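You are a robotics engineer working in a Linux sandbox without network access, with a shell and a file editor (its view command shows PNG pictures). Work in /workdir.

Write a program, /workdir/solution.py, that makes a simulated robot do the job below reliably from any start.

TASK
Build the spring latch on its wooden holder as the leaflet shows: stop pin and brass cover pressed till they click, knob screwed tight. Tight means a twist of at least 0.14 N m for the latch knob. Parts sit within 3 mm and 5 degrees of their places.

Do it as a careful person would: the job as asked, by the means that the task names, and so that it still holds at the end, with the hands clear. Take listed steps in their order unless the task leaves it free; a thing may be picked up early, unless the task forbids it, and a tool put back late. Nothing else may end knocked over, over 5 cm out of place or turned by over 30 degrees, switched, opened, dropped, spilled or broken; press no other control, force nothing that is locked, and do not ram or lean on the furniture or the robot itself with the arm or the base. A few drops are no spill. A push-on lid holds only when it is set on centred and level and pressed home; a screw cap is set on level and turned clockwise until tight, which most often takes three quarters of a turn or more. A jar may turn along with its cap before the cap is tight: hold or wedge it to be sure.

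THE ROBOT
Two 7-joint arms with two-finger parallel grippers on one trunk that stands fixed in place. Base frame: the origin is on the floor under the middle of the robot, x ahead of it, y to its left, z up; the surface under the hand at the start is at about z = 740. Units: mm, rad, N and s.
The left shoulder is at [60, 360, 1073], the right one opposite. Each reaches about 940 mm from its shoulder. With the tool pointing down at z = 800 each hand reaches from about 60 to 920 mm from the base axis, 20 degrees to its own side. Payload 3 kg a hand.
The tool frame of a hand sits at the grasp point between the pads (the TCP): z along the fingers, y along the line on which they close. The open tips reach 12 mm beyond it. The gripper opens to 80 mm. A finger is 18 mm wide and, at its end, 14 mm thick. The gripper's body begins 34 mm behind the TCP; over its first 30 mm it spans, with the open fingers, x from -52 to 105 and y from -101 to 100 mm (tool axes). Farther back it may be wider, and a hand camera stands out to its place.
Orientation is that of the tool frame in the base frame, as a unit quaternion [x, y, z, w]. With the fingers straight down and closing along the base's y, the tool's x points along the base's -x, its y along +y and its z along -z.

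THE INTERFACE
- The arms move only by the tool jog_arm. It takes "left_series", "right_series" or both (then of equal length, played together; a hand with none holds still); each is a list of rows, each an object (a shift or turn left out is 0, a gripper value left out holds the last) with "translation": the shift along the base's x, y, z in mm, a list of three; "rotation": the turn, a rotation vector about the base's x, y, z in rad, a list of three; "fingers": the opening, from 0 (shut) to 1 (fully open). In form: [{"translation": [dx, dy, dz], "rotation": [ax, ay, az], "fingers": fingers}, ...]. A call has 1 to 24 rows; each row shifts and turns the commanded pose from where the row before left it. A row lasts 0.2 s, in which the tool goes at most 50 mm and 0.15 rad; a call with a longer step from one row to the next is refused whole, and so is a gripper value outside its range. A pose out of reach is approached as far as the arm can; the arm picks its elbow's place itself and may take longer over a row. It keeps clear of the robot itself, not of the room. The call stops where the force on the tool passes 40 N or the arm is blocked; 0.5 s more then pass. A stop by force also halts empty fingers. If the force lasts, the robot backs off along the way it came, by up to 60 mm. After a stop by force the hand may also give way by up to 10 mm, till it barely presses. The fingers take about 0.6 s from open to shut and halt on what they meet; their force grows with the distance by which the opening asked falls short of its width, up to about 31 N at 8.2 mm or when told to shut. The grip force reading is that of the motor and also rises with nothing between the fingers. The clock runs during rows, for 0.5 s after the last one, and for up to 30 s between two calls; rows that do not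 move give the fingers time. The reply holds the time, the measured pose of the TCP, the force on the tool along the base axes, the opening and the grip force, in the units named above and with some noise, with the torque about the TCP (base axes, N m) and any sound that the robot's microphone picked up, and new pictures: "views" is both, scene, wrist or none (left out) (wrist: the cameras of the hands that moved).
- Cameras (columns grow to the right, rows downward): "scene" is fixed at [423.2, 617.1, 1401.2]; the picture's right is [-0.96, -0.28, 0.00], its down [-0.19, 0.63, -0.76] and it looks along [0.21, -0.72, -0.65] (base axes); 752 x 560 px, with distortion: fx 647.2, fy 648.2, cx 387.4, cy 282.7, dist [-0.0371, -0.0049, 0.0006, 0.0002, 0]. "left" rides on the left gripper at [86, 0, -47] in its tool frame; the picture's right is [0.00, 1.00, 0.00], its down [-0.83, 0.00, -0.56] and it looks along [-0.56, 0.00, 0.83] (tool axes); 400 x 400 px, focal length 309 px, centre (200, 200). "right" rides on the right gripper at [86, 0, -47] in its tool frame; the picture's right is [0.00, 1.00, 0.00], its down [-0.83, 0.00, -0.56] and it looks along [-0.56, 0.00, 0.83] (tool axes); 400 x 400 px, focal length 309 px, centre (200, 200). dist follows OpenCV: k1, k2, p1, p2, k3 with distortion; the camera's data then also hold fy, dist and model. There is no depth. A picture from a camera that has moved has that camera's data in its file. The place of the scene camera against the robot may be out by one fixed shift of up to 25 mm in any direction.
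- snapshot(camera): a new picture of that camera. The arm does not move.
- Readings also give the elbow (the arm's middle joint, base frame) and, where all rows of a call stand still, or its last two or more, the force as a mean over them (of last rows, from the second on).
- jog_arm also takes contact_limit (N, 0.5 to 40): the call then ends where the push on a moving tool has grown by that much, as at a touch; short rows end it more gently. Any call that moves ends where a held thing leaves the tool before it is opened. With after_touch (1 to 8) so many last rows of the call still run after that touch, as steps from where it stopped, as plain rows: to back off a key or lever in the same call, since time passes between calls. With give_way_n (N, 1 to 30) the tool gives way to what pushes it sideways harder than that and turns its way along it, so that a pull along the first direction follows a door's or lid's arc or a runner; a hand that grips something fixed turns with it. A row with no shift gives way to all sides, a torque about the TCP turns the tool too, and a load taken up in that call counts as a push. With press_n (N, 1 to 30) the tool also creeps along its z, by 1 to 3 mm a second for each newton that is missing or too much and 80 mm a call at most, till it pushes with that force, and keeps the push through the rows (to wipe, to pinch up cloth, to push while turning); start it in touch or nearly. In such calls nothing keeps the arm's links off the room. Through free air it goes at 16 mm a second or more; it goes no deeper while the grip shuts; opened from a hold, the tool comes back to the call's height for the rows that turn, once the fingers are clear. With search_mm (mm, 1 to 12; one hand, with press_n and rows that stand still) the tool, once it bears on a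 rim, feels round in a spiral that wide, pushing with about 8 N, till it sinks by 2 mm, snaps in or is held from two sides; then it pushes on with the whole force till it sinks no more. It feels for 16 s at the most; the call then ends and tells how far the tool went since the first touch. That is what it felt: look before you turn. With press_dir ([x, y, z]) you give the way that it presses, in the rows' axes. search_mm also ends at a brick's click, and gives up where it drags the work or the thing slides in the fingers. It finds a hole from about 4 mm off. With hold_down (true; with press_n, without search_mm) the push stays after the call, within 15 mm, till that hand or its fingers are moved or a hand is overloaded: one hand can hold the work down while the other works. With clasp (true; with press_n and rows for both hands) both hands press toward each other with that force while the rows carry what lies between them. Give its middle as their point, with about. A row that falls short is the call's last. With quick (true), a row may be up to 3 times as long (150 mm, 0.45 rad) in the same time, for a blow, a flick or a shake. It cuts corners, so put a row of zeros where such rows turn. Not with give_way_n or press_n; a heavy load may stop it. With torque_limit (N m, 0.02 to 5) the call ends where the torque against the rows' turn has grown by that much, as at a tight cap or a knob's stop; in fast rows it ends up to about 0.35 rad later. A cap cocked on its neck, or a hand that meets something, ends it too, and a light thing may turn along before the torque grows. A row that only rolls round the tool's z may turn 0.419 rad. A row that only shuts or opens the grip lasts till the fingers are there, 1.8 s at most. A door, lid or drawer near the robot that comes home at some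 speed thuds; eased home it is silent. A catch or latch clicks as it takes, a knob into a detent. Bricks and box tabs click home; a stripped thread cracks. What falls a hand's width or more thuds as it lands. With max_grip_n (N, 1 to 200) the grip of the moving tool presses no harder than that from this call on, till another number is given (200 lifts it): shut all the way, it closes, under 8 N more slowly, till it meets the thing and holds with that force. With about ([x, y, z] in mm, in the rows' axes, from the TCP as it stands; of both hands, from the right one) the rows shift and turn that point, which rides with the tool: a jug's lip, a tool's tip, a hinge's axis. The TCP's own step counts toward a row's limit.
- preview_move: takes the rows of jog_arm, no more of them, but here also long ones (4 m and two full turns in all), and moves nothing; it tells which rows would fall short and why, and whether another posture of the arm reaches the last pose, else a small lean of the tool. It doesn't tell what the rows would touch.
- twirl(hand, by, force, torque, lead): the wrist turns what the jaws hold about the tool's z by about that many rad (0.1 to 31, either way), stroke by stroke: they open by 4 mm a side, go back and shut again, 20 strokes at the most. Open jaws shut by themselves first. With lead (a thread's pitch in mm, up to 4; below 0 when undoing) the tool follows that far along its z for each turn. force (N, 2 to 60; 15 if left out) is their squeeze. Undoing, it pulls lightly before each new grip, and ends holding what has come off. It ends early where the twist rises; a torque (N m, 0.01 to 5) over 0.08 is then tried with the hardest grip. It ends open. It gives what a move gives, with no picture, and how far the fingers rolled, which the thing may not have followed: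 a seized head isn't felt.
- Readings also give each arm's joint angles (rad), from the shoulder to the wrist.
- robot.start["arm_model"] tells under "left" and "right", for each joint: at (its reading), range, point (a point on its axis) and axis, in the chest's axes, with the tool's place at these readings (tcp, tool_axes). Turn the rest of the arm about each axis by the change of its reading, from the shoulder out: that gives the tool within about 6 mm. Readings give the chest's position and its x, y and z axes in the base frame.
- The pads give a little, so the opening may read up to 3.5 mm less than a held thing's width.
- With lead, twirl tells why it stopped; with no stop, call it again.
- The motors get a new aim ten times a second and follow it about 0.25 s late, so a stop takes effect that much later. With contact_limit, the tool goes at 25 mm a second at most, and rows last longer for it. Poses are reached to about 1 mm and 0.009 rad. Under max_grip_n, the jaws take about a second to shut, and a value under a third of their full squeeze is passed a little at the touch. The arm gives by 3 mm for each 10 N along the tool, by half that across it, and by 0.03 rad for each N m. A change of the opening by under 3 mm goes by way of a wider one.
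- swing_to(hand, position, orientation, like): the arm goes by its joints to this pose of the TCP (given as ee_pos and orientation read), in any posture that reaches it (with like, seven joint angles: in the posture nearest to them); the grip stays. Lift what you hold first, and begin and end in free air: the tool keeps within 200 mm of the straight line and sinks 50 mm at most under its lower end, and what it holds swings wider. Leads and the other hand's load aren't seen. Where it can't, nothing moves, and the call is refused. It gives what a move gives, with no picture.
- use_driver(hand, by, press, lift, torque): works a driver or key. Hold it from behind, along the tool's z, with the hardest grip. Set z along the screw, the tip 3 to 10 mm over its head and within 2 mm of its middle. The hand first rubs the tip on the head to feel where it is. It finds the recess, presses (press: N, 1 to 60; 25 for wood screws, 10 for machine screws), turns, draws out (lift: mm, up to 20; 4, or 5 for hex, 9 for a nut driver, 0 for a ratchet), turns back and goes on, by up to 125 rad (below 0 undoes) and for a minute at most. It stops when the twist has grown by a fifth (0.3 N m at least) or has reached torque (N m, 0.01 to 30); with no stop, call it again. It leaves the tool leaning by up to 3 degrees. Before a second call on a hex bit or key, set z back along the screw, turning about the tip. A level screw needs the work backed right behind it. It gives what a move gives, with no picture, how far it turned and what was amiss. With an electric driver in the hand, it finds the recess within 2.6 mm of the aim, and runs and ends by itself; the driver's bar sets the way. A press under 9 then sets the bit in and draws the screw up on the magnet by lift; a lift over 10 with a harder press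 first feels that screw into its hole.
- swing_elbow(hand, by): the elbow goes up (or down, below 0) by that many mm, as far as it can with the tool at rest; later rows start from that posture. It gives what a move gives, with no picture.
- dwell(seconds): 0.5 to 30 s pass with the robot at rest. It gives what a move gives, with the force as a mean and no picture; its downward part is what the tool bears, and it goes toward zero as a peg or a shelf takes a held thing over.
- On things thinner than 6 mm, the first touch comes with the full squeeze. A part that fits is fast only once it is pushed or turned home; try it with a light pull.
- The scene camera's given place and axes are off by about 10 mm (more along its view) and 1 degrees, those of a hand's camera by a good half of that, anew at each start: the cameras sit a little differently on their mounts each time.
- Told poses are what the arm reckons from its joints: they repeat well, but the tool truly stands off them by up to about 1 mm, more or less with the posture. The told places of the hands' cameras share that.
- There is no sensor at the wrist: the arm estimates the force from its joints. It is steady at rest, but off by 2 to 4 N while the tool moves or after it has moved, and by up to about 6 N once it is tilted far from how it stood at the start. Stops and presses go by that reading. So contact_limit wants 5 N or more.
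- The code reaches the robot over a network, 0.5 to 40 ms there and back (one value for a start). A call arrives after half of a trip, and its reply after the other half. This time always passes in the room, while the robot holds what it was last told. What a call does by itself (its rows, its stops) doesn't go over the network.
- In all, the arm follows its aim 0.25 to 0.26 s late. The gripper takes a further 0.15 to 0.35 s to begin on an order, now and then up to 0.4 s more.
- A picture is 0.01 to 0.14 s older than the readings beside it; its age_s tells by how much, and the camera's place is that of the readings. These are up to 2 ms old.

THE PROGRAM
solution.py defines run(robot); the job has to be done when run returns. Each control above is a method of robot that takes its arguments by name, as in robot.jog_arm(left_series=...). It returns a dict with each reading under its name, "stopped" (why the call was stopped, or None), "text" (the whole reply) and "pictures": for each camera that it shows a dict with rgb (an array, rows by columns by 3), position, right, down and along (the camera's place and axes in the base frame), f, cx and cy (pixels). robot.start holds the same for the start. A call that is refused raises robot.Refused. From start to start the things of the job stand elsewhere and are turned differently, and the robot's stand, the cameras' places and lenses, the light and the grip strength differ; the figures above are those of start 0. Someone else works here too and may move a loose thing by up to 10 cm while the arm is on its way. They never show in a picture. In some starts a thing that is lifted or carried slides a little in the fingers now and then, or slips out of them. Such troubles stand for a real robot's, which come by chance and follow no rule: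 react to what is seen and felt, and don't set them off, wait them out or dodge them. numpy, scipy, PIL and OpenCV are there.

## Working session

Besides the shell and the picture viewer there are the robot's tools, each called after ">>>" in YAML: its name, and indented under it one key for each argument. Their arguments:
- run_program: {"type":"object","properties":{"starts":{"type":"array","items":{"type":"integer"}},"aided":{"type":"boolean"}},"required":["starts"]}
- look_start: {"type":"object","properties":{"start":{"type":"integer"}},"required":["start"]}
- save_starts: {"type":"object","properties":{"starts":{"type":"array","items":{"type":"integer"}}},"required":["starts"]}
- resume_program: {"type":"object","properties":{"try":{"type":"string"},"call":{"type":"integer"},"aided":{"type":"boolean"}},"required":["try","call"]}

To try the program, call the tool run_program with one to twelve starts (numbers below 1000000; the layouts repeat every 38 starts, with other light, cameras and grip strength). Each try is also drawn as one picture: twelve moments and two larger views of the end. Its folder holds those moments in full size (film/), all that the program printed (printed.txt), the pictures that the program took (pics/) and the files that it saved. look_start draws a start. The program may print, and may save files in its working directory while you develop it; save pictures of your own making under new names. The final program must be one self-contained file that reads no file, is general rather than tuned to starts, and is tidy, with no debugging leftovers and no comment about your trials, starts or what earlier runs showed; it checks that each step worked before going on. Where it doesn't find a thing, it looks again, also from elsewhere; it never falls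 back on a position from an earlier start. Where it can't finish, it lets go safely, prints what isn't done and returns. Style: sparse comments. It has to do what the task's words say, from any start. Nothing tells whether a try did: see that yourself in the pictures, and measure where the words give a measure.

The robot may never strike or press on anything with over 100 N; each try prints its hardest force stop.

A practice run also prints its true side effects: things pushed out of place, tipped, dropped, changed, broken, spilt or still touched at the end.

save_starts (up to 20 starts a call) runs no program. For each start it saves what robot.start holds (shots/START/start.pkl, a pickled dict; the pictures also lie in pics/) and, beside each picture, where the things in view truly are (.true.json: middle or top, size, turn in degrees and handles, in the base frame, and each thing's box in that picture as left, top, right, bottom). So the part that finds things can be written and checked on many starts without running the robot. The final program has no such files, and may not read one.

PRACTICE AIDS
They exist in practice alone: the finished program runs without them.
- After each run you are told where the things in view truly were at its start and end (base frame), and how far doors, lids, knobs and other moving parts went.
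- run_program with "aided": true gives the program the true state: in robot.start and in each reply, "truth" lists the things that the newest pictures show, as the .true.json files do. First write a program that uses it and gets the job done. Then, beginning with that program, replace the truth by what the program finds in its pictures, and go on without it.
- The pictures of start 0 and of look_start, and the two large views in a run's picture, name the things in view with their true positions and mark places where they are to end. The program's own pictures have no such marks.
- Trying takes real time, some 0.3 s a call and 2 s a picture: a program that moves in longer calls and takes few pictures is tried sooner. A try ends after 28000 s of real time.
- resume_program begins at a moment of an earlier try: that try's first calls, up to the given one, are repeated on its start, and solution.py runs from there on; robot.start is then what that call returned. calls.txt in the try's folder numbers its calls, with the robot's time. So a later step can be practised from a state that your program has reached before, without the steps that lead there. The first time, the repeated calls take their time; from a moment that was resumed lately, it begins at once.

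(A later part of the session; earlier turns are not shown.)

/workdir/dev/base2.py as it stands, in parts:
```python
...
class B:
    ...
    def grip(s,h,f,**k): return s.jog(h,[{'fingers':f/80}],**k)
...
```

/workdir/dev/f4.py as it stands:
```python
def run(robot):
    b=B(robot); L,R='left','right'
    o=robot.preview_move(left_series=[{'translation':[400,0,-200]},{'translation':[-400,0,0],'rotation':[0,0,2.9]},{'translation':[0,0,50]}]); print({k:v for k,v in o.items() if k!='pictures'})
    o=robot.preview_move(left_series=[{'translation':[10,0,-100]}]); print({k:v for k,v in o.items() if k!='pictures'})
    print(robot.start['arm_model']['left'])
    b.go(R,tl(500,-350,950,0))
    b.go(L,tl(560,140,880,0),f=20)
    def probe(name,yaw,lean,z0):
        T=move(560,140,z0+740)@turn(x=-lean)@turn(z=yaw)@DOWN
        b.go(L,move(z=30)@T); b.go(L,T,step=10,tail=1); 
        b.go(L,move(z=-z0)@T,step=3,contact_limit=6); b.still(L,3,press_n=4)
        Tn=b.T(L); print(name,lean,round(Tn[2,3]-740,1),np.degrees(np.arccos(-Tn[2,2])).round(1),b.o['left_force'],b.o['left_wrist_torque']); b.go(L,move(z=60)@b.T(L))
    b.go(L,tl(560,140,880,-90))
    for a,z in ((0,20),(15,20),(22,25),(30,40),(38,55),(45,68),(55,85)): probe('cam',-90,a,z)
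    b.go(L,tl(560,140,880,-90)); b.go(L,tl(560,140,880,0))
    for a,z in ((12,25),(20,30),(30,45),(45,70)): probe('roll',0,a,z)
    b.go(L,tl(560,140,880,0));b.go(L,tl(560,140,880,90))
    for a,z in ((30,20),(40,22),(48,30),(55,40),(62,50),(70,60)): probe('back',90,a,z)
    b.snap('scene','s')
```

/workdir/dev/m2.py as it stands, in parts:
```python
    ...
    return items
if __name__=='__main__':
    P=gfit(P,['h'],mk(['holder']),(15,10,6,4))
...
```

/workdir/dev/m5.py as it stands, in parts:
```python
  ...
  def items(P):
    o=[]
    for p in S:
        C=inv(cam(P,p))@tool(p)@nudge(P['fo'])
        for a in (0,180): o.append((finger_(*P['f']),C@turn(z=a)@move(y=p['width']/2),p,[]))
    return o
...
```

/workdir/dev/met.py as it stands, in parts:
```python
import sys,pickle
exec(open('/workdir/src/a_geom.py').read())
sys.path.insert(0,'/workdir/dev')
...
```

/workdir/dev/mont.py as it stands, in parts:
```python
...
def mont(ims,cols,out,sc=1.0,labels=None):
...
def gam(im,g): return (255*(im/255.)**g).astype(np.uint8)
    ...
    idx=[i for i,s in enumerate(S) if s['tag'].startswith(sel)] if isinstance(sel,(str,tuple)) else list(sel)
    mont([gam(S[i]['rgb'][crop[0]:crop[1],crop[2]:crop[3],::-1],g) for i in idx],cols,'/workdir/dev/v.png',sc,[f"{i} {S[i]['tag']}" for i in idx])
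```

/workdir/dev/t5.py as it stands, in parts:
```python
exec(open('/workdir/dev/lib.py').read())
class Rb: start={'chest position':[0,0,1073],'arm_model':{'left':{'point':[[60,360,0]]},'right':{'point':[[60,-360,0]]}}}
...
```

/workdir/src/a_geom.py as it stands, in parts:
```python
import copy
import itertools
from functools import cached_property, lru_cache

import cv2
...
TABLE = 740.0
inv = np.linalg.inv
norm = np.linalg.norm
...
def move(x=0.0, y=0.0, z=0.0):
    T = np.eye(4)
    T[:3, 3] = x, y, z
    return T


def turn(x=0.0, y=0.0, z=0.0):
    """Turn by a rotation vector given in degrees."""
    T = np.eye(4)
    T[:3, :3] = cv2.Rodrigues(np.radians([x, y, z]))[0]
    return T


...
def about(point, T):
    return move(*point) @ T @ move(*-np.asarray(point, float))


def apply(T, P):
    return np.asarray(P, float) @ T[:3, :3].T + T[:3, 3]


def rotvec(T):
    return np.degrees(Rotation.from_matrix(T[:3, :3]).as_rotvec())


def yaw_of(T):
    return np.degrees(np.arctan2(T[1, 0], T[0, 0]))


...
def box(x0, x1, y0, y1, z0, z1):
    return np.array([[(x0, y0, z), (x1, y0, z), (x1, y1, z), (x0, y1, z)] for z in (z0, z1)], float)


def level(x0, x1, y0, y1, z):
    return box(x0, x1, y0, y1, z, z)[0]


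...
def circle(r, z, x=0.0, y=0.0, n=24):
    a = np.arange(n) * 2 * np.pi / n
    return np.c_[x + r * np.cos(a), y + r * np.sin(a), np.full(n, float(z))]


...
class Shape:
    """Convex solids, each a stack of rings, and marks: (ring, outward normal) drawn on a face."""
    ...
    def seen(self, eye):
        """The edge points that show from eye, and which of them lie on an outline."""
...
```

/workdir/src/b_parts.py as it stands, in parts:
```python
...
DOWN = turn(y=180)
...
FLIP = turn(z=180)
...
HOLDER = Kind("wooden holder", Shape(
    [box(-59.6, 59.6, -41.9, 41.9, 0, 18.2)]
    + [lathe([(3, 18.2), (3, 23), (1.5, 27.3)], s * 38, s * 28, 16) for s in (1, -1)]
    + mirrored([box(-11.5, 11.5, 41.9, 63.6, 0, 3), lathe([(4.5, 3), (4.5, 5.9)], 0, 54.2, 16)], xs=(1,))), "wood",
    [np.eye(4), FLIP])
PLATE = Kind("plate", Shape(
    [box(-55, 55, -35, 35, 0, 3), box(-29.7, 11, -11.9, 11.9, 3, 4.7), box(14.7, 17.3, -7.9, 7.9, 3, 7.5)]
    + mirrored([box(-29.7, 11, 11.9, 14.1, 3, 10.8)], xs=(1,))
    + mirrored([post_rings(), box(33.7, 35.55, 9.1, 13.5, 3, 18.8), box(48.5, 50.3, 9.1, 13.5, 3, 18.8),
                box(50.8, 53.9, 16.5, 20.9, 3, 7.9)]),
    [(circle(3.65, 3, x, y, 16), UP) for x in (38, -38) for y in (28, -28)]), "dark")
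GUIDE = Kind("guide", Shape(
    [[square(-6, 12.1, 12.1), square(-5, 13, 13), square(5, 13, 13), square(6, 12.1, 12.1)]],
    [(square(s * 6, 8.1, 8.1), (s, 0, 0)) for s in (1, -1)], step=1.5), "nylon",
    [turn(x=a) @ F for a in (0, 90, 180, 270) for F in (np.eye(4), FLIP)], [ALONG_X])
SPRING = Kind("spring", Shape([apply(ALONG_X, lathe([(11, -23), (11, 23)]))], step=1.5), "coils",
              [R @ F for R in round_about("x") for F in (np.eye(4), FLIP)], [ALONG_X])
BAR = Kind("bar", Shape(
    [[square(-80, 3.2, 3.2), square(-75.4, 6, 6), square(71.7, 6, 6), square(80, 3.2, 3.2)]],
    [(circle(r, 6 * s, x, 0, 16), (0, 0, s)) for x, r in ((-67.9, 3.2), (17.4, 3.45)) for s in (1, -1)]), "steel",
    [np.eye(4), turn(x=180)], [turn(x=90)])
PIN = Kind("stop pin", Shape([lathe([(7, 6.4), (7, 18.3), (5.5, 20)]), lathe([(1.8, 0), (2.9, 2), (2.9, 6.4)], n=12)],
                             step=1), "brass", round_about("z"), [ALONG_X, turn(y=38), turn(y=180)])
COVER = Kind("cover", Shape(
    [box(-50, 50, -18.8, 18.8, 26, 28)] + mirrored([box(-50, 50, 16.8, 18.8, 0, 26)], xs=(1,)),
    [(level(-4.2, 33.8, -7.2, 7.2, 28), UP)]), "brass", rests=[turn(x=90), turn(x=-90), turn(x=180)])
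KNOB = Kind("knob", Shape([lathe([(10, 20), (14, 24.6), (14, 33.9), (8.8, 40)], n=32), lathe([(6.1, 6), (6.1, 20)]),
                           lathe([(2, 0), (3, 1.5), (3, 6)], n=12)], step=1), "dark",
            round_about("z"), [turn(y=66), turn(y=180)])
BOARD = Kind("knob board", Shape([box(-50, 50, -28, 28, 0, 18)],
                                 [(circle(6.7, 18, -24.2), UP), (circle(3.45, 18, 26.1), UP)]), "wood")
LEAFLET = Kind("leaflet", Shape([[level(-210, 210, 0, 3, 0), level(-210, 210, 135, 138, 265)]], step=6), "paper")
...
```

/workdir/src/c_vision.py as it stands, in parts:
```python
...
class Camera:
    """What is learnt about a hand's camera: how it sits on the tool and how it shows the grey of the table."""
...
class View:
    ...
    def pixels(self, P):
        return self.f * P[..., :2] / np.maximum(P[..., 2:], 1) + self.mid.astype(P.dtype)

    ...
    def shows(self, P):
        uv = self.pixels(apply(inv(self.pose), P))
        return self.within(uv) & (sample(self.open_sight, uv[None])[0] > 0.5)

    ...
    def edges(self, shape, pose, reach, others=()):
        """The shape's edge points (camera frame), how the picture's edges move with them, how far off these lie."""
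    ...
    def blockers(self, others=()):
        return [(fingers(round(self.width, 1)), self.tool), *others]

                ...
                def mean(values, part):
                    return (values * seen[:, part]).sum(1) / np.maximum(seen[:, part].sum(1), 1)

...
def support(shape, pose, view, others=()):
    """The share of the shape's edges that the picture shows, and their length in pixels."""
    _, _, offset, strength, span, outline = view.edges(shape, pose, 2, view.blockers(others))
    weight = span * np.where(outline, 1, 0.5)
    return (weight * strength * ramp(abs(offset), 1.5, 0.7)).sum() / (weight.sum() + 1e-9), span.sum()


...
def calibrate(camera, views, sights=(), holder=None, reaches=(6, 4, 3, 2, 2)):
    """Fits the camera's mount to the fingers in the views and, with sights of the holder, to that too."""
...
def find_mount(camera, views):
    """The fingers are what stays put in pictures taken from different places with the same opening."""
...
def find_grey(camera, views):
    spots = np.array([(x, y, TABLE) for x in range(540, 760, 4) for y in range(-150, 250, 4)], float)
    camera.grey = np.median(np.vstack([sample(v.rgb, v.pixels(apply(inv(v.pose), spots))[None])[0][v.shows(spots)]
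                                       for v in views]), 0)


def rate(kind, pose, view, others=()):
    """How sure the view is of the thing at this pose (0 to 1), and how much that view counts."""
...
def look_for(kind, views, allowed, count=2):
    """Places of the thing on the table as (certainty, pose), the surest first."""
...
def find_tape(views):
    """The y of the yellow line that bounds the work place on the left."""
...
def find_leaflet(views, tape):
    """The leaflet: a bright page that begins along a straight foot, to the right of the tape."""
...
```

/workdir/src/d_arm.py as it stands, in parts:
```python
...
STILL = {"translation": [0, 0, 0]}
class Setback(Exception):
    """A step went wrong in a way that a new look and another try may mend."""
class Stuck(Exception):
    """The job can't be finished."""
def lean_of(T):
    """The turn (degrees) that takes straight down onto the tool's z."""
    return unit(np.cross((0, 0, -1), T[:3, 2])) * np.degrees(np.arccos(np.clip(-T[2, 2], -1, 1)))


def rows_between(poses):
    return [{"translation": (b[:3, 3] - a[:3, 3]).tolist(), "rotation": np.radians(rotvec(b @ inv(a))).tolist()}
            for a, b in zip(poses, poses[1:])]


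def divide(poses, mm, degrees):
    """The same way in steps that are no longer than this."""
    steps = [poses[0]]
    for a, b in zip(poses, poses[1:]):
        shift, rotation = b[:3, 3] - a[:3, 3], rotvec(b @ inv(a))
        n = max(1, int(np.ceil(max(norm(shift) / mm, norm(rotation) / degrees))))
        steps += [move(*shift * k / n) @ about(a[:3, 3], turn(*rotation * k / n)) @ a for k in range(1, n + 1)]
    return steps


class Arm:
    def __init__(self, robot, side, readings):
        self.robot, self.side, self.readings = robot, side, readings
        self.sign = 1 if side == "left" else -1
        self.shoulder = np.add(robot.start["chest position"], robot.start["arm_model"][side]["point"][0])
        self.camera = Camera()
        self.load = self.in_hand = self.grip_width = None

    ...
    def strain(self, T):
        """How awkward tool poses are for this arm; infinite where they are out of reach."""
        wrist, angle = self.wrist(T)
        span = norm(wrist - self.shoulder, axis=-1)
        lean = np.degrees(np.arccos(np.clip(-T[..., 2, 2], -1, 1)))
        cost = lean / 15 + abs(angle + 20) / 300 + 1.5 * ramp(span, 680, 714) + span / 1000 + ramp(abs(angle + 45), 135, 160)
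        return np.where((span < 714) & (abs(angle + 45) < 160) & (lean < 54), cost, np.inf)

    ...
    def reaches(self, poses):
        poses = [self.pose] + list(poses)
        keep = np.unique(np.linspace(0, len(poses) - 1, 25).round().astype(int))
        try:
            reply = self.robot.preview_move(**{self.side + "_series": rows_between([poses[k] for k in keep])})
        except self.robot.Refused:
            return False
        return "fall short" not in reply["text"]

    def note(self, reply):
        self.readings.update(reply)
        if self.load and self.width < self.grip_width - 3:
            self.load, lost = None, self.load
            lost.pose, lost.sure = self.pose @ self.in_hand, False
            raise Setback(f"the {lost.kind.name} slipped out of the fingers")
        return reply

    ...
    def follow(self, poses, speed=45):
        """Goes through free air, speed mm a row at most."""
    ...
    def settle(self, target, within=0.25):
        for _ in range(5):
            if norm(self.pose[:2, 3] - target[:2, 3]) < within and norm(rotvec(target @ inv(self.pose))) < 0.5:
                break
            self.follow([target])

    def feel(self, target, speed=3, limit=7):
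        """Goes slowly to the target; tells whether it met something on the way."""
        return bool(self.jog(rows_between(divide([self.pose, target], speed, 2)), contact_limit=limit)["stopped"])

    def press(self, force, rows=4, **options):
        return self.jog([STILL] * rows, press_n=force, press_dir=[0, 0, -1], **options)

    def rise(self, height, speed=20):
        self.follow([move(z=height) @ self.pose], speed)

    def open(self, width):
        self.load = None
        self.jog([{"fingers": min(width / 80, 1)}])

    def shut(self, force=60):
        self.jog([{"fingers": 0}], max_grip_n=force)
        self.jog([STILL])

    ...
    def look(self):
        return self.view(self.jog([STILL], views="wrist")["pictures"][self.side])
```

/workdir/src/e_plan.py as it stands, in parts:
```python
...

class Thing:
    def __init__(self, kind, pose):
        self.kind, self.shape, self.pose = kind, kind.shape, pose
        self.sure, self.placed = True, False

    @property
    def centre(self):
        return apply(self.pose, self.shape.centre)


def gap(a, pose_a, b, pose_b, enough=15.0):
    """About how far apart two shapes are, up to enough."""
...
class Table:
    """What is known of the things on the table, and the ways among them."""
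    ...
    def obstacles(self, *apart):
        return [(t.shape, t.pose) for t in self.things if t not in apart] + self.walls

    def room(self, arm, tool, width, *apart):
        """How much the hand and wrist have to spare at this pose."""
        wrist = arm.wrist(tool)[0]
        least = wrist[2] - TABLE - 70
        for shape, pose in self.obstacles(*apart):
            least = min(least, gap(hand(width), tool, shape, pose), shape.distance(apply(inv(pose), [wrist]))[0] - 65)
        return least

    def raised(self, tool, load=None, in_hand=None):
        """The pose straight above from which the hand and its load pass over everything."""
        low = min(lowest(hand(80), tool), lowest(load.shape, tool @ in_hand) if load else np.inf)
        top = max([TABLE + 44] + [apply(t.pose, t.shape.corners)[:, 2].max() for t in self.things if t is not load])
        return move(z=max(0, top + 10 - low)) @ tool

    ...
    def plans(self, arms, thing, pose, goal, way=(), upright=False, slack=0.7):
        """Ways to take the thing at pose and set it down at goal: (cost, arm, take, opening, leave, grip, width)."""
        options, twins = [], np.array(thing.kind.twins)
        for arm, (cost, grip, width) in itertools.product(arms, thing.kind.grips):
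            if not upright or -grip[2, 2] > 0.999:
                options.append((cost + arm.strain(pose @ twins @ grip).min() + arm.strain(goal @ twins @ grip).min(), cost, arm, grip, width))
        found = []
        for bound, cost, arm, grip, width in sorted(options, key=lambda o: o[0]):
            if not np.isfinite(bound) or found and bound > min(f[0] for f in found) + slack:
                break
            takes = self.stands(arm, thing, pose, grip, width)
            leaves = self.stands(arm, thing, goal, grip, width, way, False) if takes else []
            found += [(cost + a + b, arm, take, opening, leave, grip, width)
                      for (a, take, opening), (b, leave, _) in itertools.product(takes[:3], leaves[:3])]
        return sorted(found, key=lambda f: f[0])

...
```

```bash
cd /workdir && cat > src/f_job.py <<'EOF'


# ---------------------------------------------------------------- knowing the table

SURVEY = ((450, 300, -100, 50), (450, 100, -300, 50), (690, 100, -300, 80), (690, 300, -100, 80))
KIT = (BOARD, PLATE, COVER, BAR, KNOB, GUIDE, GUIDE, PIN, SPRING)
NEAR = (2, 2, 0.7, 0.3, 0.3, 2)


class Bench:
    """The two arms and what they have seen."""

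    def __init__(self, robot):
        self.robot, self.readings = robot, dict(robot.start)
        self.arms = [Arm(robot, side, self.readings) for side in ("left", "right")]
        self.table = Table()
        self.kit = [Thing(kind) for kind in KIT]
        self.holder = self.tape = self.leaflet = None

    def go(self, arm, pose):
        for other in self.arms:
            if other is not arm:
                self.park(other)
        self.travel(arm, pose)

    def travel(self, arm, pose):
        route = self.table.route(arm, arm.pose, pose, arm.load, arm.in_hand)
        if not route:
            raise Setback("the leaflet is in the way")
        arm.follow(route)

    def park(self, arm):
        home = move(430, 360 * arm.sign, 1000) @ DOWN
        if norm(arm.pose[:3, 3] - home[:3, 3]) > 10:
            self.travel(arm, home)

    def survey(self, shift=(0, 0, 0)):
        views = []
        for x, *ys, width in SURVEY:
            goals = [move(*shift) @ move(x, y, 975) @ DOWN for y in ys]
            n = max(len(divide([arm.pose, goal], 45, 8)) for arm, goal in zip(self.arms, goals))
            series = {arm.side + "_series": [dict(row, fingers=width / 80) for row in rows_between(steps(arm.pose, goal, n))]
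                      + [STILL] * 2 for arm, goal in zip(self.arms, goals)}
            reply = self.robot.jog_arm(**series, views="wrist")
            self.readings.update(reply)
            views += [arm.view(reply["pictures"][arm.side]) for arm in self.arms]
        return views

    def get_bearings(self):
        """Finds how the cameras sit, the holder, the bounds of the work place and the parts."""
        views = []
        for shift in ((0, 0, 0), (-30, 40, -20), (-20, -50, 10)):
            views += self.survey(shift)
            quality = [find_mount(arm.camera, [v for v in views if v.camera is arm.camera]) for arm in self.arms]
            for arm in self.arms:
                find_grey(arm.camera, [v for v in views if v.camera is arm.camera])
            self.tape = find_tape(views)
            found = look_for(HOLDER, views, lambda P: (P[:, 0] > 400) & (P[:, 1] < self.tape - 50))
            if min(quality) > 0.35 and found and found[0][0] > 0.55:
                break
        else:
            raise Stuck("the holder wasn't found")
        pose = found[0][1]
        self.holder = Thing(HOLDER, pose if yaw_of(pose) < 0 else pose @ FLIP)
        self.holder.placed = True
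        self.table.things = [self.holder] + self.kit
        self.leaflet = find_leaflet(views, self.tape) @ move(y=-5)
        self.table.walls = [(LEAFLET.shape, self.leaflet), (NEIGHBOUR, move(y=self.tape, z=TABLE))]
        for arm in self.arms[::-1]:
            self.tune(arm, [v for v in views if v.camera is arm.camera])
        self.take_stock(views)

    def tune(self, arm, views):
        """Refines a camera's mount by close looks at the holder."""
        def sights():
            return [v for v in views if v.shows(apply(self.holder.pose, HOLDER.shape.corners)).mean() > 0.5]

        self.holder.pose = calibrate(arm.camera, views, sights(), self.holder.pose)
        for yaw in (0, -60, -120):
            tool = move(*self.holder.pose[:2, 3], TABLE + 85) @ turn(z=yaw * arm.sign) @ DOWN
            if np.isfinite(arm.strain(tool)) and self.table.room(arm, tool, 80) > 5:
                self.go(arm, tool)
                views.append(arm.look())
        self.holder.pose = calibrate(arm.camera, views, sights(), self.holder.pose)

    def in_work_place(self, P):
        x, y, _ = apply(inv(self.leaflet), P).T
        return (P[:, 0] > 330) & (P[:, 0] < 980) & (P[:, 1] < self.tape - 5) & ((y < 5) | (abs(x) > 210))

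    def take_stock(self, views):
        """Looks in the views for the things whose places aren't known."""
        for kind in dict.fromkeys(t.kind for t in self.kit if not t.sure):
            for sure, pose in look_for(kind, views, self.in_work_place, 3):
                wanted = [t for t in self.kit if t.kind is kind and not t.sure]
                if wanted and sure > 0.55 and self.in_work_place(pose[None, :3, 3])[0] and all(
                        gap(kind.shape, pose, t.shape, t.pose) > -2 for t in self.table.things if t.sure):
                    wanted[0].pose, wanted[0].sure = pose, True

    def search(self, thing):
        """Looks for a thing from above where it was last, then over the whole table."""
        for shift in ((0, 0, 0), (-30, 60, -60), (-40, -60, -60)):
            for arm in self.arms:
                self.park(arm)
            self.take_stock(self.survey(shift))
            if thing.sure:
                return
        raise Stuck(f"the {thing.kind.name} wasn't found")


# ---------------------------------------------------------------- handling

class Job(Bench):
    def others(self, thing):
        return [(t.shape, t.pose) for t in self.table.things if t is not thing and t.pose is not None]

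    def choose(self, thing, goal, way=(), upright=False):
        for plan in self.table.plans(self.arms, thing, thing.pose, goal, way, upright)[:8]:
            there = self.table.route(plan.arm, plan.arm.pose, plan.take)
            on = self.table.route(plan.arm, plan.take, way[-1] @ plan.leave if way else plan.leave, thing, inv(plan.grip))
            if there and on and plan.arm.reaches(there + on + [plan.leave]):
                return plan
        return None

    def take(self, thing, plan):
        """Grips and lifts the thing; False if it turns out to lie otherwise than planned."""
        arm, views = plan.arm, []
        thing.pose = plan.take @ inv(plan.grip)
        self.go(arm, self.table.raised(move(z=65) @ plan.take))
        arm.open(plan.opening)
        for height in (25, 0):
            views.append(arm.look())
            thing.pose = fit(thing.shape, thing.pose, views, (5, 5, 0.7, 0.3, 0.3, 8), (8, 5, 3, 2), self.others(thing))
            if rate(thing.kind, thing.pose, views[-1], self.others(thing))[0] < 0.5:
                thing.sure = False
                self.take_stock(views[-1:])
                return False
            take = thing.pose @ plan.grip
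            take[2, 3] = plan.take[2, 3]
            if height:
                arm.follow([move(z=max(height, arm.pose[2, 3] - take[2, 3] - 25)) @ take, move(z=height) @ take], 20)
        arm.settle(move(z=25) @ take, 0.6)
        if arm.feel(take):
            if arm.pose[2, 3] > take[2, 3] + 3:
                arm.rise(30)
                raise Setback(f"the fingers met something over the {thing.kind.name}")
            arm.rise(1.5)
        arm.shut()
        if abs(arm.width - plan.width) > 3:
            arm.open(plan.opening)
            arm.rise(30)
            raise Setback(f"the {thing.kind.name} wasn't gripped well")
        arm.load, arm.grip_width, arm.in_hand = thing, arm.width, inv(arm.pose) @ thing.pose
        arm.in_hand[1, 3] = inv(plan.grip)[1, 3]
        arm.rise(10, 4)
        arm.follow([self.table.raised(arm.pose, thing, arm.in_hand)])
        self.see_load(arm, arm.look())
        return True

    def see_load(self, arm, view):
        thing = arm.load
        thing.pose = fit(thing.shape, view.tool @ arm.in_hand, [view], (0.7, 0.7, 0.7, 1, 2, 2), (8, 5, 3, 2), axes=view.tool)
        arm.in_hand = inv(view.tool) @ thing.pose

    def see_work(self, view, base):
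        """Refits the holder with all that is on it, then the part that the next one goes onto."""
        change = fit(HOLDER.shape, self.holder.pose, [view], (1.5, 1.5, 0.7, 0.2, 0.2, 0.5), (6, 4, 3, 2),
                     self.others(self.holder)) @ inv(self.holder.pose)
        for thing in self.table.things:
            if thing.placed:
                thing.pose = change @ thing.pose
        if base is not self.holder:
            base.pose = fit(base.shape, base.pose, [view], (1, 1, 0.3, 0.2, 0.2, 0.7), (4, 3, 2), self.others(base))

    def hover(self, arm, base, place, heights):
        """Brings the load over its place on the base by sight; returns the tool's pose for that place."""
        self.go(arm, move(z=heights[0]) @ base.pose @ place @ inv(arm.in_hand))
        for height in heights[1:] + heights[-1:]:
            view = arm.look()
            self.see_load(arm, view)
            self.see_work(view, base)
            leave = base.pose @ place @ inv(arm.in_hand)
            arm.follow([move(z=height) @ leave], 12)
        arm.settle(move(z=heights[-1]) @ leave)
        return leave

    def lower(self, arm, leave):
        """Lowers the load into its place; tells how far above it the load stays."""
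        arm.feel(move(z=-1.5) @ leave, 2)
        if arm.pose[2, 3] > leave[2, 3] + 2:
            arm.press(10, search_mm=3)
        return arm.pose[2, 3] - leave[2, 3]

    def release(self, arm, plan):
        thing = arm.load
        thing.pose = arm.pose @ arm.in_hand
        arm.open(plan.width + 7)
        arm.rise(30, 10)

    def bring(self, thing, base, place, way=(), upright=False):
        for _ in range(5):
            if not thing.sure:
                self.search(thing)
            plan = self.choose(thing, base.pose @ place, way, upright)
            if not plan:
                raise Stuck(f"the {thing.kind.name} is out of reach")
            place = inv(base.pose) @ plan.leave @ inv(plan.grip)
            if self.take(thing, plan):
                return plan, place
        raise Setback(f"the {thing.kind.name} wasn't where it was seen")

    def insert(self, thing, base, place, clear):
        plan, place = self.bring(thing, base, place)
        arm = plan.arm
        leave = self.hover(arm, base, place, (clear + 25, clear + 3))
        if self.lower(arm, leave) > 2.5:
            raise Stuck(f"the {thing.kind.name} didn't go in")
        self.release(arm, plan)
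        thing.pose, thing.placed = base.pose @ place, True
        arm.look()
        return arm

    def slide_bar(self, bar, plate):
        place = move(5.2, 0, 16)
        way = [move(*plate.pose[:3, 0] * d) for d in (40, 80, 130)]
        plan, place = self.bring(bar, plate, place, way)
        arm = plan.arm
        self.hover(arm, plate, move(130) @ place, (30, 0))
        for x in (100, 65, 30, 0):
            if arm.feel(plate.pose @ move(x) @ place @ inv(arm.in_hand), 4, 15):
                raise Stuck("the bar caught")
            view = arm.look()
            self.see_load(arm, view)
        self.release(arm, plan)
        bar.placed = True
        arm.look()

    def push_home(self, arm, thing, spot):
        top = apply(thing.pose, spot)
        tool = move(*top) @ turn(z=yaw_of(arm.pose @ DOWN)) @ DOWN @ move(z=-12.2)
        arm.open(0)
        self.go(arm, move(z=10) @ tool)
        arm.feel(move(z=-2) @ tool)
        for force in (10, 15, 20, 25, 30):
            arm.press(force)
        arm.rise(30)
        arm.open(50)
        arm.look()

    def screw(self, knob, bar):
        plan, place = self.bring(knob, bar, move(17.4, 0, 0), upright=True)
        arm = plan.arm
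        leave = self.hover(arm, bar, place, (35, 18))
        arm.feel(leave, 2)
        arm.press(6)
        arm.look()
        arm.load = None
        for _ in range(2):
            arm.note(self.robot.twirl(hand=arm.side, by=12, force=15, torque=0.2, lead=1))
        arm.rise(30)
        arm.look()

    def step(self, n):
        _, plate, cover, bar, knob, first, second, pin, spring = self.kit
        if n == 0:
            self.get_bearings()
        if n == 1:
            self.insert(plate, self.holder, move(z=18.2), 9)
        if n == 2:
            self.insert(first, plate, move(-42, 0, 16), 16)
        if n == 3:
            self.insert(second, plate, move(42, 0, 16), 16)
        if n == 4:
            self.insert(spring, plate, move(-9.3, 0, 15.8), 10)
        if n == 5:
            self.slide_bar(bar, plate)
        if n == 6:
            self.push_home(self.insert(pin, bar, move(-67.9, 0, -0.4), 6.5), pin, (0, 0, 20))
        if n == 7:
            self.push_home(self.insert(cover, plate, move(z=3), 26), cover, (-10, 0, 28))
        if n == 8:
            self.screw(knob, bar)


def run(robot):
    job = Job(robot)
    for n in range(9):
        job.step(n)
EOF
python - <<'EOF'
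import re
p='/workdir/src/d_arm.py'; s=open(p).read()
s=s.replace('''def divide(poses, mm, degrees):
    """The same way in steps that are no longer than this."""
    steps = [poses[0]]
    for a, b in zip(poses, poses[1:]):
        shift, rotation = b[:3, 3] - a[:3, 3], rotvec(b @ inv(a))
        n = max(1, int(np.ceil(max(norm(shift) / mm, norm(rotation) / degrees))))
        steps += [move(*shift * k / n) @ about(a[:3, 3], turn(*rotation * k / n)) @ a for k in range(1, n + 1)]
    return steps
''','''def steps(a, b, n):
    shift, rotation = b[:3, 3] - a[:3, 3], rotvec(b @ inv(a))
    return [move(*shift * k / n) @ about(a[:3, 3], turn(*rotation * k / n)) @ a for k in range(n + 1)]


def divide(poses, mm, degrees):
    """The same way in steps that are no longer than this."""
    way = [poses[0]]
    for a, b in zip(poses, poses[1:]):
        length = max(norm(b[:3, 3] - a[:3, 3]) / mm, norm(rotvec(b @ inv(a))) / degrees)
        way += steps(a, b, max(1, int(np.ceil(length))))[1:]
    return way
''')
open(p,'w').write(s)
p='/workdir/src/e_plan.py'; s=open(p).read()
s=s.replace('''class Thing:
    def __init__(self, kind, pose):
        self.kind, self.shape, self.pose = kind, kind.shape, pose
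        self.sure, self.placed = True, False
''','''Plan = namedtuple("Plan", "cost arm take opening leave grip width")


class Thing:
    def __init__(self, kind, pose=None):
        self.kind, self.shape, self.pose = kind, kind.shape, pose
        self.sure, self.placed = pose is not None, False
''')
s=s.replace("for t in self.things if t not in apart] + self.walls","for t in self.things if t not in apart and t.pose is not None] + self.walls")
s=s.replace("for t in self.things if t is not load])","for t in self.things\n                                  if t is not load and t.pose is not None])")
s=s.replace("found += [(cost + a + b, arm,","found += [Plan(cost + a + b, arm,")
s=s.replace('''set it down at goal: (cost, arm, take, opening, leave, grip, width)."""''','''set it down at goal, the best first."""''')
open(p,'w').write(s)
p='/workdir/src/a_geom.py'; s=open(p).read()
s=s.replace("import itertools\n","import itertools\nfrom collections import namedtuple\n")
open(p,'w').write(s)
p='/workdir/src/b_parts.py'; s=open(p).read()
s=s.replace('''
LEANS =''','''NEIGHBOUR = Shape([box(330, 780, 45, 300, 0, 44), [level(770, 1000, 105, 300, 0), level(900, 1000, 105, 300, 265)]], step=10)

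LEANS =''',1)
open(p,'w').write(s)
EOF
cat > dev/hook.py <<'EOF'


# ===== development hook =====
import pickle, base64, time, traceback, sys
np.set_printoptions(suppress=True, precision=1, linewidth=220)
LOG = []; JOB = [None]; CALLS = [0]; OUT = []
_print = print
def say(*a):
    OUT.append(' '.join(str(x) for x in a))
def print(*a):
    say('PRINT', *a); _print(*a)
def d6(a, b):
    T = inv(a) @ b
    return np.r_[T[:3, 3], rotvec(T)]
def state():
    return [(t.kind.name, None if t.pose is None else t.pose.copy(), t.sure, t.placed) for t in JOB[0].table.things]
def flush():
    for e in LOG:
        if 'things' not in e:
            e['things'] = state(); e['mount'] = e.pop('camera').mount.copy()
class Spy:
    def __init__(s, r): s.r = r; s.start = r.start; s.Refused = r.Refused
    def __getattr__(s, name):
        f = getattr(s.r, name)
        def call(**k):
            flush()
            try:
                o = f(**k)
            except s.r.Refused as e:
                say('   REFUSED', name, e); raise
            finally:
                CALLS[0] += 1
            if name != 'preview_move':
                side = k.get('hand') or ('left' if 'left_series' in k else 'right')
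                opt = {a: b for a, b in k.items() if not a.endswith('series') and a not in ('views', 'press_dir', 'hand')}
                extra = {a: b for a, b in o.items() if not a.startswith(('left', 'right', 'chest')) and a not in ('text', 'pictures', 'clock', 'stopped', 'truth', 'arm_model')}
                if opt or extra or o['stopped']:
                    J = JOB[0]; H = J.holder.pose if J.holder else np.eye(4)
                    say(f'      #{CALLS[0]} {name[:5]} {side[0]}', opt, apply(inv(H), o[side + '_ee_pos']), 'F', H[:3, :3].T @ o[side + '_force'], 'w', o[side + '_width'], extra or '', (o['stopped'] or '')[:60])
            elif 'fall short' in o['text']: say('      preview:', o['text'][:200].replace('\n', ' '))
            if o.get('truth'): s.truth = o['truth']
            return o
        return call
_view = Arm.view
def view(self, picture):
    v = _view(self, picture)
    fr = sys._getframe(1); fr = fr.f_back if fr.f_code.co_name in ('look', '<listcomp>') else fr
    v.n = len(LOG)
    LOG.append(dict(tag=fr.f_code.co_name, call=CALLS[0], side=self.side, camera=self.camera, grey=self.camera.grey, tool=v.tool, width=v.width,
                    pic=dict(rgb=picture['rgb'], f=picture['f'], cx=picture['cx'], cy=picture['cy']),
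                    load=self.load and JOB[0].table.things.index(self.load), truth=self.readings.get('truth')))
    return v
Arm.view = view
def watch(cls, name, after, before=lambda *a, **k: None):
    if not hasattr(cls, name): return
    f = getattr(cls, name)
    def g(*a, **k):
        b = before(*a, **k); r = f(*a, **k); after(b, r, *a, **k); return r
    setattr(cls, name, g)
_init = Setback.__init__
def _sb(self, *a): say('  SETBACK', f'#{CALLS[0]}', *a); _init(self, *a)
Setback.__init__ = _sb
exec(WATCH)
_step = Job.step
def step(self, n):
    if RESUME and n < RESUME['n']: return
    t = time.process_time(); say(f'== step {n} at call {CALLS[0]} clock {self.readings["clock"]}')
    STATES[n] = dict(n=n, call=CALLS[0], things=state(), cams=[(a.camera.mount.copy(), a.camera.grey) for a in self.arms], tape=self.tape, leaflet=self.leaflet,
                     start={k: self.robot.start[k] for k in ('arm_model', 'chest position')}, more={k: getattr(self, k) for k in MORE if hasattr(self, k)})
    if n > LAST: raise SystemExit
    r = _step(self, n); say(f'   cpu {time.process_time() - t:.0f}')
    return r
Job.step = step; STATES = {}; MORE = ('bounds',)
_jinit = Job.__init__
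def jinit(self, robot):
    _jinit(self, robot); JOB[0] = self
    if RESUME:
        R = RESUME; CALLS[0] = R['call']
        self.holder = Thing(HOLDER); self.table.things = [self.holder] + self.kit
        for t, (_, p, s, pl) in zip(self.table.things, R['things']): t.pose, t.sure, t.placed = p, s, pl
        for a, (m, g) in zip(self.arms, R['cams']): a.camera.mount, a.camera.grey = m, g
        self.tape, self.leaflet = R['tape'], R['leaflet']
        self.table.walls = [(LEAFLET.shape, self.leaflet), (NEIGHBOUR, move(y=self.tape, z=TABLE))]
        for k, v in R['more'].items(): setattr(self, k, v)
Job.__init__ = jinit
_run = run
def run(robot):
    spy = Spy(robot)
    if RESUME: spy.start = {**RESUME['start'], **robot.start}
    try:
        _run(spy)
    except SystemExit:
        pass
    except BaseException:
        say(traceback.format_exc()); _print(traceback.format_exc()[-300:])
    flush(); say(f'== end call {CALLS[0]} clock {JOB[0].readings["clock"]} cpu {time.process_time():.0f}')
    pickle.dump(dict(log=LOG, states=STATES), open('log.pkl', 'wb')); open('log.txt', 'w').write('\n'.join(OUT) + '\n')
EOF
cat > dev/watch.py <<'EOF'
def _pl(b, r, J, t, *a, **k):
    say('  plan', t.kind.name, t.centre, r and (round(r.cost, 1), r.arm.side, 'lean', lean_of(r.take)[:2], 'yaw', round(yaw_of(r.take @ DOWN)), round(yaw_of(r.leave @ DOWN)), 'open', r.opening, 'at', r.grip[:3, 3]))
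watch(Job, 'choose', _pl)
watch(Job, 'see_load', lambda b, r, J, a, v, *x, **k: say(f'    v{v.n} load moved', d6(np.eye(4), a.in_hand @ inv(b)), 'rate %.2f' % rate(a.load.kind, a.load.pose, v)[0]), lambda J, a, v, *x, **k: a.in_hand.copy())
watch(Job, 'see_work', lambda b, r, J, v, base: say(f'    v{v.n} holder moved', d6(b[0], J.holder.pose), 'base', d6(b[1], base.pose), 'sup %.2f %.2f' % tuple(support(t.shape, t.pose, v, J.others(t))[0] for t in (J.holder, base))), lambda J, v, base: (J.holder.pose.copy(), base.pose.copy()))
watch(Job, 'lower', lambda b, r, J, a, leave, *x, **k: say('    lowered', r, 'off', J.holder.pose[:3, :3].T @ (a.pose[:3, 3] - leave[:3, 3])))
watch(Bench, 'tune', lambda b, r, J, a, v: say('  tune', a.side, d6(MOUNT, a.camera.mount).round(2), J.holder.pose[:3, 3], round(yaw_of(J.holder.pose), 2)))
watch(Bench, 'take_stock', lambda b, r, J, *a, **k: say('  stock', [(t.kind.name, t.centre.round().tolist() if t.sure else None) for t, s in zip(J.kit, b) if not s]), lambda J, *a, **k: [t.sure for t in J.kit])
EOF
cat > dev/build.py <<'EOF'
# usage: build.py final | [last=N] [resume=RUN:step]
import sys,glob,pickle,base64
src=''.join(open(f).read() for f in sorted(glob.glob('/workdir/src/*.py')))
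a=dict(x.split('=') for x in sys.argv[1:] if '=' in x)
if 'final' not in sys.argv:
    R='None'
    if 'resume' in a:
        run,n=a['resume'].split(':'); d=glob.glob(f'/workdir/runs/{run}*')[0]
        st=pickle.load(open(d+'/log.pkl','rb'))['states'][int(n)]
        R=f"__import__('pickle').loads(__import__('base64').b64decode({base64.b64encode(pickle.dumps(st))!r}))"
        print('try',d.split('/')[-1],'call',st['call'])
    src+=f"\nRESUME={R}\nLAST={a.get('last',99)}\nWATCH={open('/workdir/dev/watch.py').read()!r}\n"
    if 'extra' in a: src+=open(a['extra']).read()
    src+=open('/workdir/dev/hook.py').read()
compile(src,'solution.py','exec')
open('/workdir/solution.py','w').write(src)
EOF
cat > dev/show.py <<'EOF'
# usage: show.py RUN "[indices]" cols scale [plain] [crop]
exec(open('/workdir/dev/lib.py').read())
import os
KINDS={k.name:k for k in (HOLDER,PLATE,GUIDE,SPRING,BAR,PIN,COVER,KNOB,BOARD)}
def getlog(run): return pickle.load(open(glob.glob(f'/workdir/runs/{run}*')[0]+'/log.pkl','rb'))
def vw(e):
    c=Camera(); c.mount=e['mount']; c.grey=e['grey']; return View(c,e['pic'],e['tool'],e['width'])
def overlay(v,things,sc,crop=None,plain=False):
    im=cv2.resize(gam(np.clip(v.rgb,0,255)[:,:,::-1],.7),None,fx=sc,fy=sc,interpolation=cv2.INTER_CUBIC)
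    T=[(KINDS[n].shape,p) for n,p,s,pl in things if p is not None]
    for i,(sh,p) in enumerate([] if plain else T):
        P=v.edges(sh,p,2,v.blockers(T[:i]+T[i+1:]))[0]
        for u in v.pixels(P): cv2.circle(im,tuple(np.round(((u+.5)*sc-.5)*16).astype(int).tolist()),8,[(0,0,255),(0,255,0),(255,0,255),(255,128,0)][i%4],-1,cv2.LINE_AA,4)
    return im if crop is None else im[int(crop[0]*sc):int(crop[1]*sc),int(crop[2]*sc):int(crop[3]*sc)]
if __name__=='__main__' and sys.argv[0].endswith('show.py'):
    if os.path.exists('/workdir/dev/v.png'): os.remove('/workdir/dev/v.png')
    L=getlog(sys.argv[1])['log']; sel=eval(sys.argv[2]); idx=[i for i,e in enumerate(L) if e['tag']==sel] if isinstance(sel,str) else list(sel)
    crop=next((eval(a) for a in sys.argv[5:] if a[0]=='('),None)
    mont([overlay(vw(L[i]),L[i]['things'],float(sys.argv[4]),crop,'plain' in sys.argv) for i in idx],int(sys.argv[3]),'/workdir/dev/v.png',1,[f"{i} {L[i]['tag']} {L[i]['side'][0]}" for i in idx])
EOF
python dev/build.py && python -c "
import solution" ; cat dev/e6.py | head -30; grep -A9 '^16 ' dev/lay.txt
```

```text
def run(robot):
    b=B(robot)
    def both(pl,pr,f):
        d={h:np.array(p)-b.pose(h)[0] for h,p in (('left',pl),('right',pr))}
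        n=int(np.ceil(max(np.linalg.norm(v) for v in d.values())/45))
        rows={h+'_series':[{'translation':(v/n).tolist(),'fingers':f/80}]*n+[{'translation':[0,0,0]}]*2 for h,v in d.items()}
        b.o=robot.jog_arm(views='wrist',**rows)
        for h in d:
            pic=dict(b.o['pictures'][h]); pic.update(tag='survey',truth=b.o.get('truth'),hand=h,tcp=b.o[h+'_ee_pos'],quat=b.o[h+'_orientation'],width=b.o[h+'_width'],q=b.o[h+'_joint angles'])
            b.shots.append(pic)
    both([450,300,975],[450,-100,975],50)
    both([450,100,975],[450,-300,975],50)
    both([690,100,975],[690,-300,975],80)
    both([690,300,975],[690,-100,975],80)
    b.save()
16 scene [ 552.5 -477.8 1443.6] L [494.1, 229.2, 1003.4] R [526.4, -101.1, 1088.1] [-0.1, 0.1, 1073.0]
     latch plate [676.0, 284.0, 749.0] [110.0, 70.0, 19.0] -12.0 0 [740.0, 759.0]
     nylon guide [569.0, 166.0, 753.0] [12.0, 26.0, 26.0] 103.0 0 [740.0, 766.0]
     nylon guide [577.0, -60.0, 753.0] [12.0, 26.0, 26.0] -30.0 0 [740.0, 766.0]
     coil spring [497.0, 151.0, 751.0] [46.0, 22.0, 22.0] -79.0 0 [740.0, 762.0]
     latch bar [513.0, -20.0, 746.0] [160.0, 12.0, 12.0] -91.0 0 [740.0, 752.0]
     brass cover [653.0, -82.0, 754.0] [100.0, 38.0, 28.0] 104.0 0 [740.0, 768.0]
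     latch knob [636.0, 174.0, 760.0] [28.0, 28.0, 40.0] -90.0 0 [740.0, 780.0]
     stop pin [657.0, 105.0, 750.0] [14.0, 14.0, 20.0] -173.0 0 [740.0, 760.0]
     knob board [570.0, -165.0, 749.0] [100.0, 56.0, 18.0] -90.0 0 [740.0, 758.0]
```

>>> run_program:
  starts: [54]

```text
start 54: the program ran to its end; ended at 188 s after 119 calls; force stops 0; side effects: sb spring is still touched; picture: runs/019_start54/film.png
truly, at the start (base frame, mm): latch plate middle [676.0, 284.0, 749.0], turned -12.0 degrees; nylon guide middle [569.0, 166.0, 753.0], turned 103.0 degrees; nylon guide middle [577.0, -60.0, 753.0], turned -30.0 degrees; coil spring middle [497.0, 151.0, 751.0], turned -79.0 degrees; latch bar middle [513.0, -20.0, 746.0], turned -91.0 degrees; brass cover middle [653.0, -82.0, 754.0], turned 104.0 degrees; latch knob middle [636.0, 174.0, 760.0], turned -90.0 degrees; stop pin middle [657.0, 105.0, 750.0], turned -173.0 degrees; nylon wheel middle [548.0, 400.0, 749.0], turned -90.0 degrees; rubber buffer middle [640.0, 399.0, 769.0], turned -90.0 degrees; rubber buffer middle [640.0, 451.0, 769.0], turned -90.0 degrees; knob board middle [570.0, -165.0, 749.0], turned -90.0 degrees; axle washer middle [690.0, 399.0, 770.0], turned -90.0 degrees; nylon wheel middle [540.0, 495.0, 749.0], turned -90.0 degrees; axle washer middle [690.0, 451.0, 770.0], turned -90.0 degrees; brass bush middle [740.0, 399.0, 773.0], turned -90.0 degrees
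truly, at the end (base frame, mm): latch plate middle [704.0, 29.0, 769.0], turned -90.0 degrees; nylon guide middle [705.0, -12.0, 776.0], turned 90.0 degrees; nylon guide middle [704.0, 72.0, 776.0], turned -90.0 degrees; coil spring middle [702.0, 38.0, 777.0], turned -90.0 degrees; latch bar middle [513.0, -20.0, 746.0], turned -91.0 degrees; brass cover middle [653.0, -82.0, 754.0], turned 104.0 degrees; stop pin middle [657.0, 105.0, 750.0], turned -173.0 degrees; leaflet middle [912.0, 85.0, 873.0], turned -80.0 degrees; knob board middle [570.0, -165.0, 749.0], turned -90.0 degrees; axle washer middle [690.0, 399.0, 770.0], turned -90.0 degrees; brass bush middle [740.0, 399.0, 773.0], turned -90.0 degrees; rubber buffer middle [640.0, 399.0, 769.0], turned -90.0 degrees; axle bolt middle [790.0, 399.0, 765.0], turned -70.0 degrees; axle board middle [715.0, 425.0, 756.0], turned -90.0 degrees; nylon wheel middle [548.0, 400.0, 749.0], turned -90.0 degrees; axle washer middle [690.0, 451.0, 770.0], turned -90.0 degrees
.0f}')
  File "solution.py", line 1189, in step
    self.insert(spring, plate, move(-9.3, 0, 15.8), 10)
    ~~~~~~~~~~~^^^^^^^^^^^^^^^^^^^^^^^^^^^^^^^^^^^^^^^^
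  File "solution.py", line 1132, in insert
    raise Stuck(f"the {thing.kind.name} didn't go in")
<run_path>.Stuck: the spring didn't go in
```

```bash
cd /workdir && head -80 runs/019*/log.txt | cut -c1-200; python dev/show.py 019 "'hover'" 4 1.1
```

```text
== step 0 at call 0 clock 0.0
  tune right [ 4.5 -1.9 -3.  -0.5 -0.5  0.3] [705.4  30.  741.4] -90.11
  tune left [-2.4  1.4  6.4 -0.1  0.7 -0.3] [705.   30.  741.2] -90.09
  stock [('knob board', [570.0, -165.0, 749.0]), ('plate', [677.0, 284.0, 749.0]), ('cover', [653.0, -82.0, 754.0]), ('bar', [513.0, -21.0, 746.0]), ('knob', [636.0, 174.0, 760.0]), ('guide', [577.0, 
   cpu 33
== step 1 at call 18 clock 41.2
  plan plate [676.5 284.3 749.3] (np.float64(2.3), 'left', 'lean', array([-0., -0.]), 'yaw', -12, -90, 'open', 40.3, 'at', array([-2. ,  0. , 15.8]))
      #30 jog_a l {'contact_limit': 7} [-253.8  -30.2   15. ] F [-0.6  0.4 -0.8] w 40.1  
      #31 jog_a l {'max_grip_n': 60} [-253.8  -30.2   15.1] F [-0.2  2.4 -1.7] w 28.3  
    v16 load moved [ 0.1  0.  -0.3 -0.  -0.1 -0.1] rate 0.84
    v17 load moved [-0.1  0.1  0.1  0.1  0.1 -0. ] rate 0.94
    v17 holder moved [ 0.1 -0.1 -0.7  0.  -0.1  0. ] base [ 0.1 -0.1 -0.7  0.  -0.1  0. ] sup 0.93 0.93
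    v18 load moved [-0.  -0.   0.  -0.1  0.  -0. ] rate 0.89
    v18 holder moved [ 0.2  0.3 -0.  -0.  -0.1  0. ] base [ 0.2  0.3 -0.  -0.  -0.1  0. ] sup 0.85 0.85
      #46 jog_a l {'contact_limit': 7} [-1.3  0.2 35.6] F [0.3 1.6 1.6] w 28.3  
    lowered 1.0229713689845994 off [0.2 0.2 1. ]
   cpu 1
== step 2 at call 49 clock 101.6
  plan guide [576.9 -59.6 753. ] (np.float64(2.9), 'left', 'lean', array([ 0., -0.]), 'yaw', -29, -90, 'open', 37.5, 'at', array([-0.,  0., 16.]))
      #57 jog_a l {'contact_limit': 7} [  89.6 -128.1   27.7] F [-0.8  0.6 -0.4] w 37.2  
      #58 jog_a l {'max_grip_n': 60} [  89.5 -128.    27.6] F [-0.8  1.2 -0.7] w 25.2  
    v22 load moved [ 0.1 -0.1 -0.3 -0.5 -0.2 -0.3] rate 0.61
    v23 load moved [ 0.4 -0.   2.  -0.2  0.1 -0.2] rate 0.79
    v23 holder moved [-0.  -0.1  0.   0.  -0.   0. ] base [0.1 0.4 0.8 0.  0.1 0. ] sup 0.91 0.90
    v24 load moved [-0.  -0.   0.  -0.1 -0.  -0.2] rate 0.76
    v24 holder moved [-0.1 -0.   0.1  0.  -0.  -0. ] base [-0.1 -0.1  0.2 -0.1  0.  -0. ] sup 0.88 0.84
      #70 jog_a l {'contact_limit': 7} [-41.5   0.9  68. ] F [-1.3  1.9 -2. ] w 25.2 {'stopped in row 5 (left hand)': "the force on the tool changed by as much as was asked; the commanded pose now lie
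      #71 jog_a l {'press_n': 10, 'search_mm': 3} [-41.8  -1.4  53.1] F [-1.6  4.3 -1.7] w 25.2 {'the left tool went since the first touch': [-2.3, 1.2, 0.1], 'stopped in row 4 (left hand)': 'it sank 
    lowered 0.6414649965913668 off [-0.6 -2.   0.6]
   cpu 0
== step 3 at call 74 clock 134.0
  plan guide [569.9 166.5 753. ] (np.float64(2.8), 'left', 'lean', array([ 0., -0.]), 'yaw', -76, -90, 'open', 37.5, 'at', array([-0.,  0., 16.]))
      #81 jog_a l {'contact_limit': 7} [-136.3 -135.    28.7] F [-0.4  1.3 -0.9] w 37.2  
      #82 jog_a l {'max_grip_n': 60} [-136.3 -135.    28.6] F [-0.6  1.6 -1.3] w 25.2  
    v28 load moved [-0.2  0.   0.1 -0.3 -0.3  0.1] rate 0.72
    v29 load moved [-0.1 -0.1  0.  -0.2  0.  -0.3] rate 0.71
    v29 holder moved [ 0.2  0.  -0.   0.  -0.1  0. ] base [-0.1 -0.9 -0.  -0.1 -0.   0.1] sup 0.89 0.86
    v30 load moved [-0.   0.   0.  -0.1  0.1 -0.3] rate 0.71
    v30 holder moved [-0.3 -0.1  0.2 -0.   0.   0. ] base [-0.3 -0.1  0.1 -0.1  0.   0.1] sup 0.83 0.84
      #92 jog_a l {'contact_limit': 7} [41.8  0.3 50.7] F [0.1 0.9 0.8] w 25.2  
    lowered 0.12144986437374428 off [0.  0.4 0.1]
   cpu 0
== step 4 at call 95 clock 157.9
  plan spring [496.9 153.1 751. ] (np.float64(2.9), 'left', 'lean', array([-0., -0.]), 'yaw', -78, -90, 'open', 33.6, 'at', array([-0. ,  0. ,  8.5]))
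      #102 jog_a l {'contact_limit': 7} [-123.7 -207.6   18.9] F [-0.7  2.5 -1.9] w 33.4  
      #103 jog_a l {'max_grip_n': 60} [-123.8 -207.6   18.8] F [ 0.2  1.7 -1.2] w 21.1  
    v34 load moved [-0.7 -0.3  0.1  0.1 -1.9  0.5] rate 0.48
    v35 load moved [-0.5 -0.1 -0.3  0.1 -1.6  0.3] rate 0.53
    v35 holder moved [-0.1 -0.1 -0.2 -0.  -0.  -0.1] base [ 0.2 -0.  -0.2  0.1  0.   0.1] sup 0.91 0.89
    v36 load moved [-0.   0.1 -0.2 -0.  -0.6  0. ] rate 0.45
    v36 holder moved [0.2 0.4 0.1 0.  0.1 0. ] base [0.2 0.3 0.1 0.1 0.  0. ] sup 0.89 0.90
      #118 jog_a l {'contact_limit': 7} [-9.8  0.8 45.7] F [-0.3  0.4  5. ] w 20.9  
      #119 jog_a l {'press_n': 10, 'search_mm': 3} [-10.   -3.3  45.4] F [-0.4  3.9  0.1] w 20.9 {'the left tool went since the first touch': [-3.9, 0.1, -0.2], 'stopped in row 4 (left hand)': 'it san
    lowered 3.125047432571705 off [ 0.  -3.1  3.1]
Traceback (most recent call last):
  File "solution.py", line 1298, in run
    _run(spy)
    ~~~~^^^^^
  File "solution.py", line 1203, in run
    job.step(n)
    ~~~~~~~~^^^
  File "solution.py", line 1278, in step
    r = _step(self, n); say(f'   cpu {time.process_time() - t:.0f}')
  File "solution.py", line 1189, in step
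    self.insert(spring, plate, move(-9.3, 0, 15.8), 10)
    ~~~~~~~~~~~^^^^^^^^^^^^^^^^^^^^^^^^^^^^^^^^^^^^^^^^
  File "solution.py", line 1132, in insert
    raise Stuck(f"the {thing.kind.name} didn't go in")
<run_path>.Stuck: the spring didn't go in

== end call 119 clock 188.3 cpu 36
```

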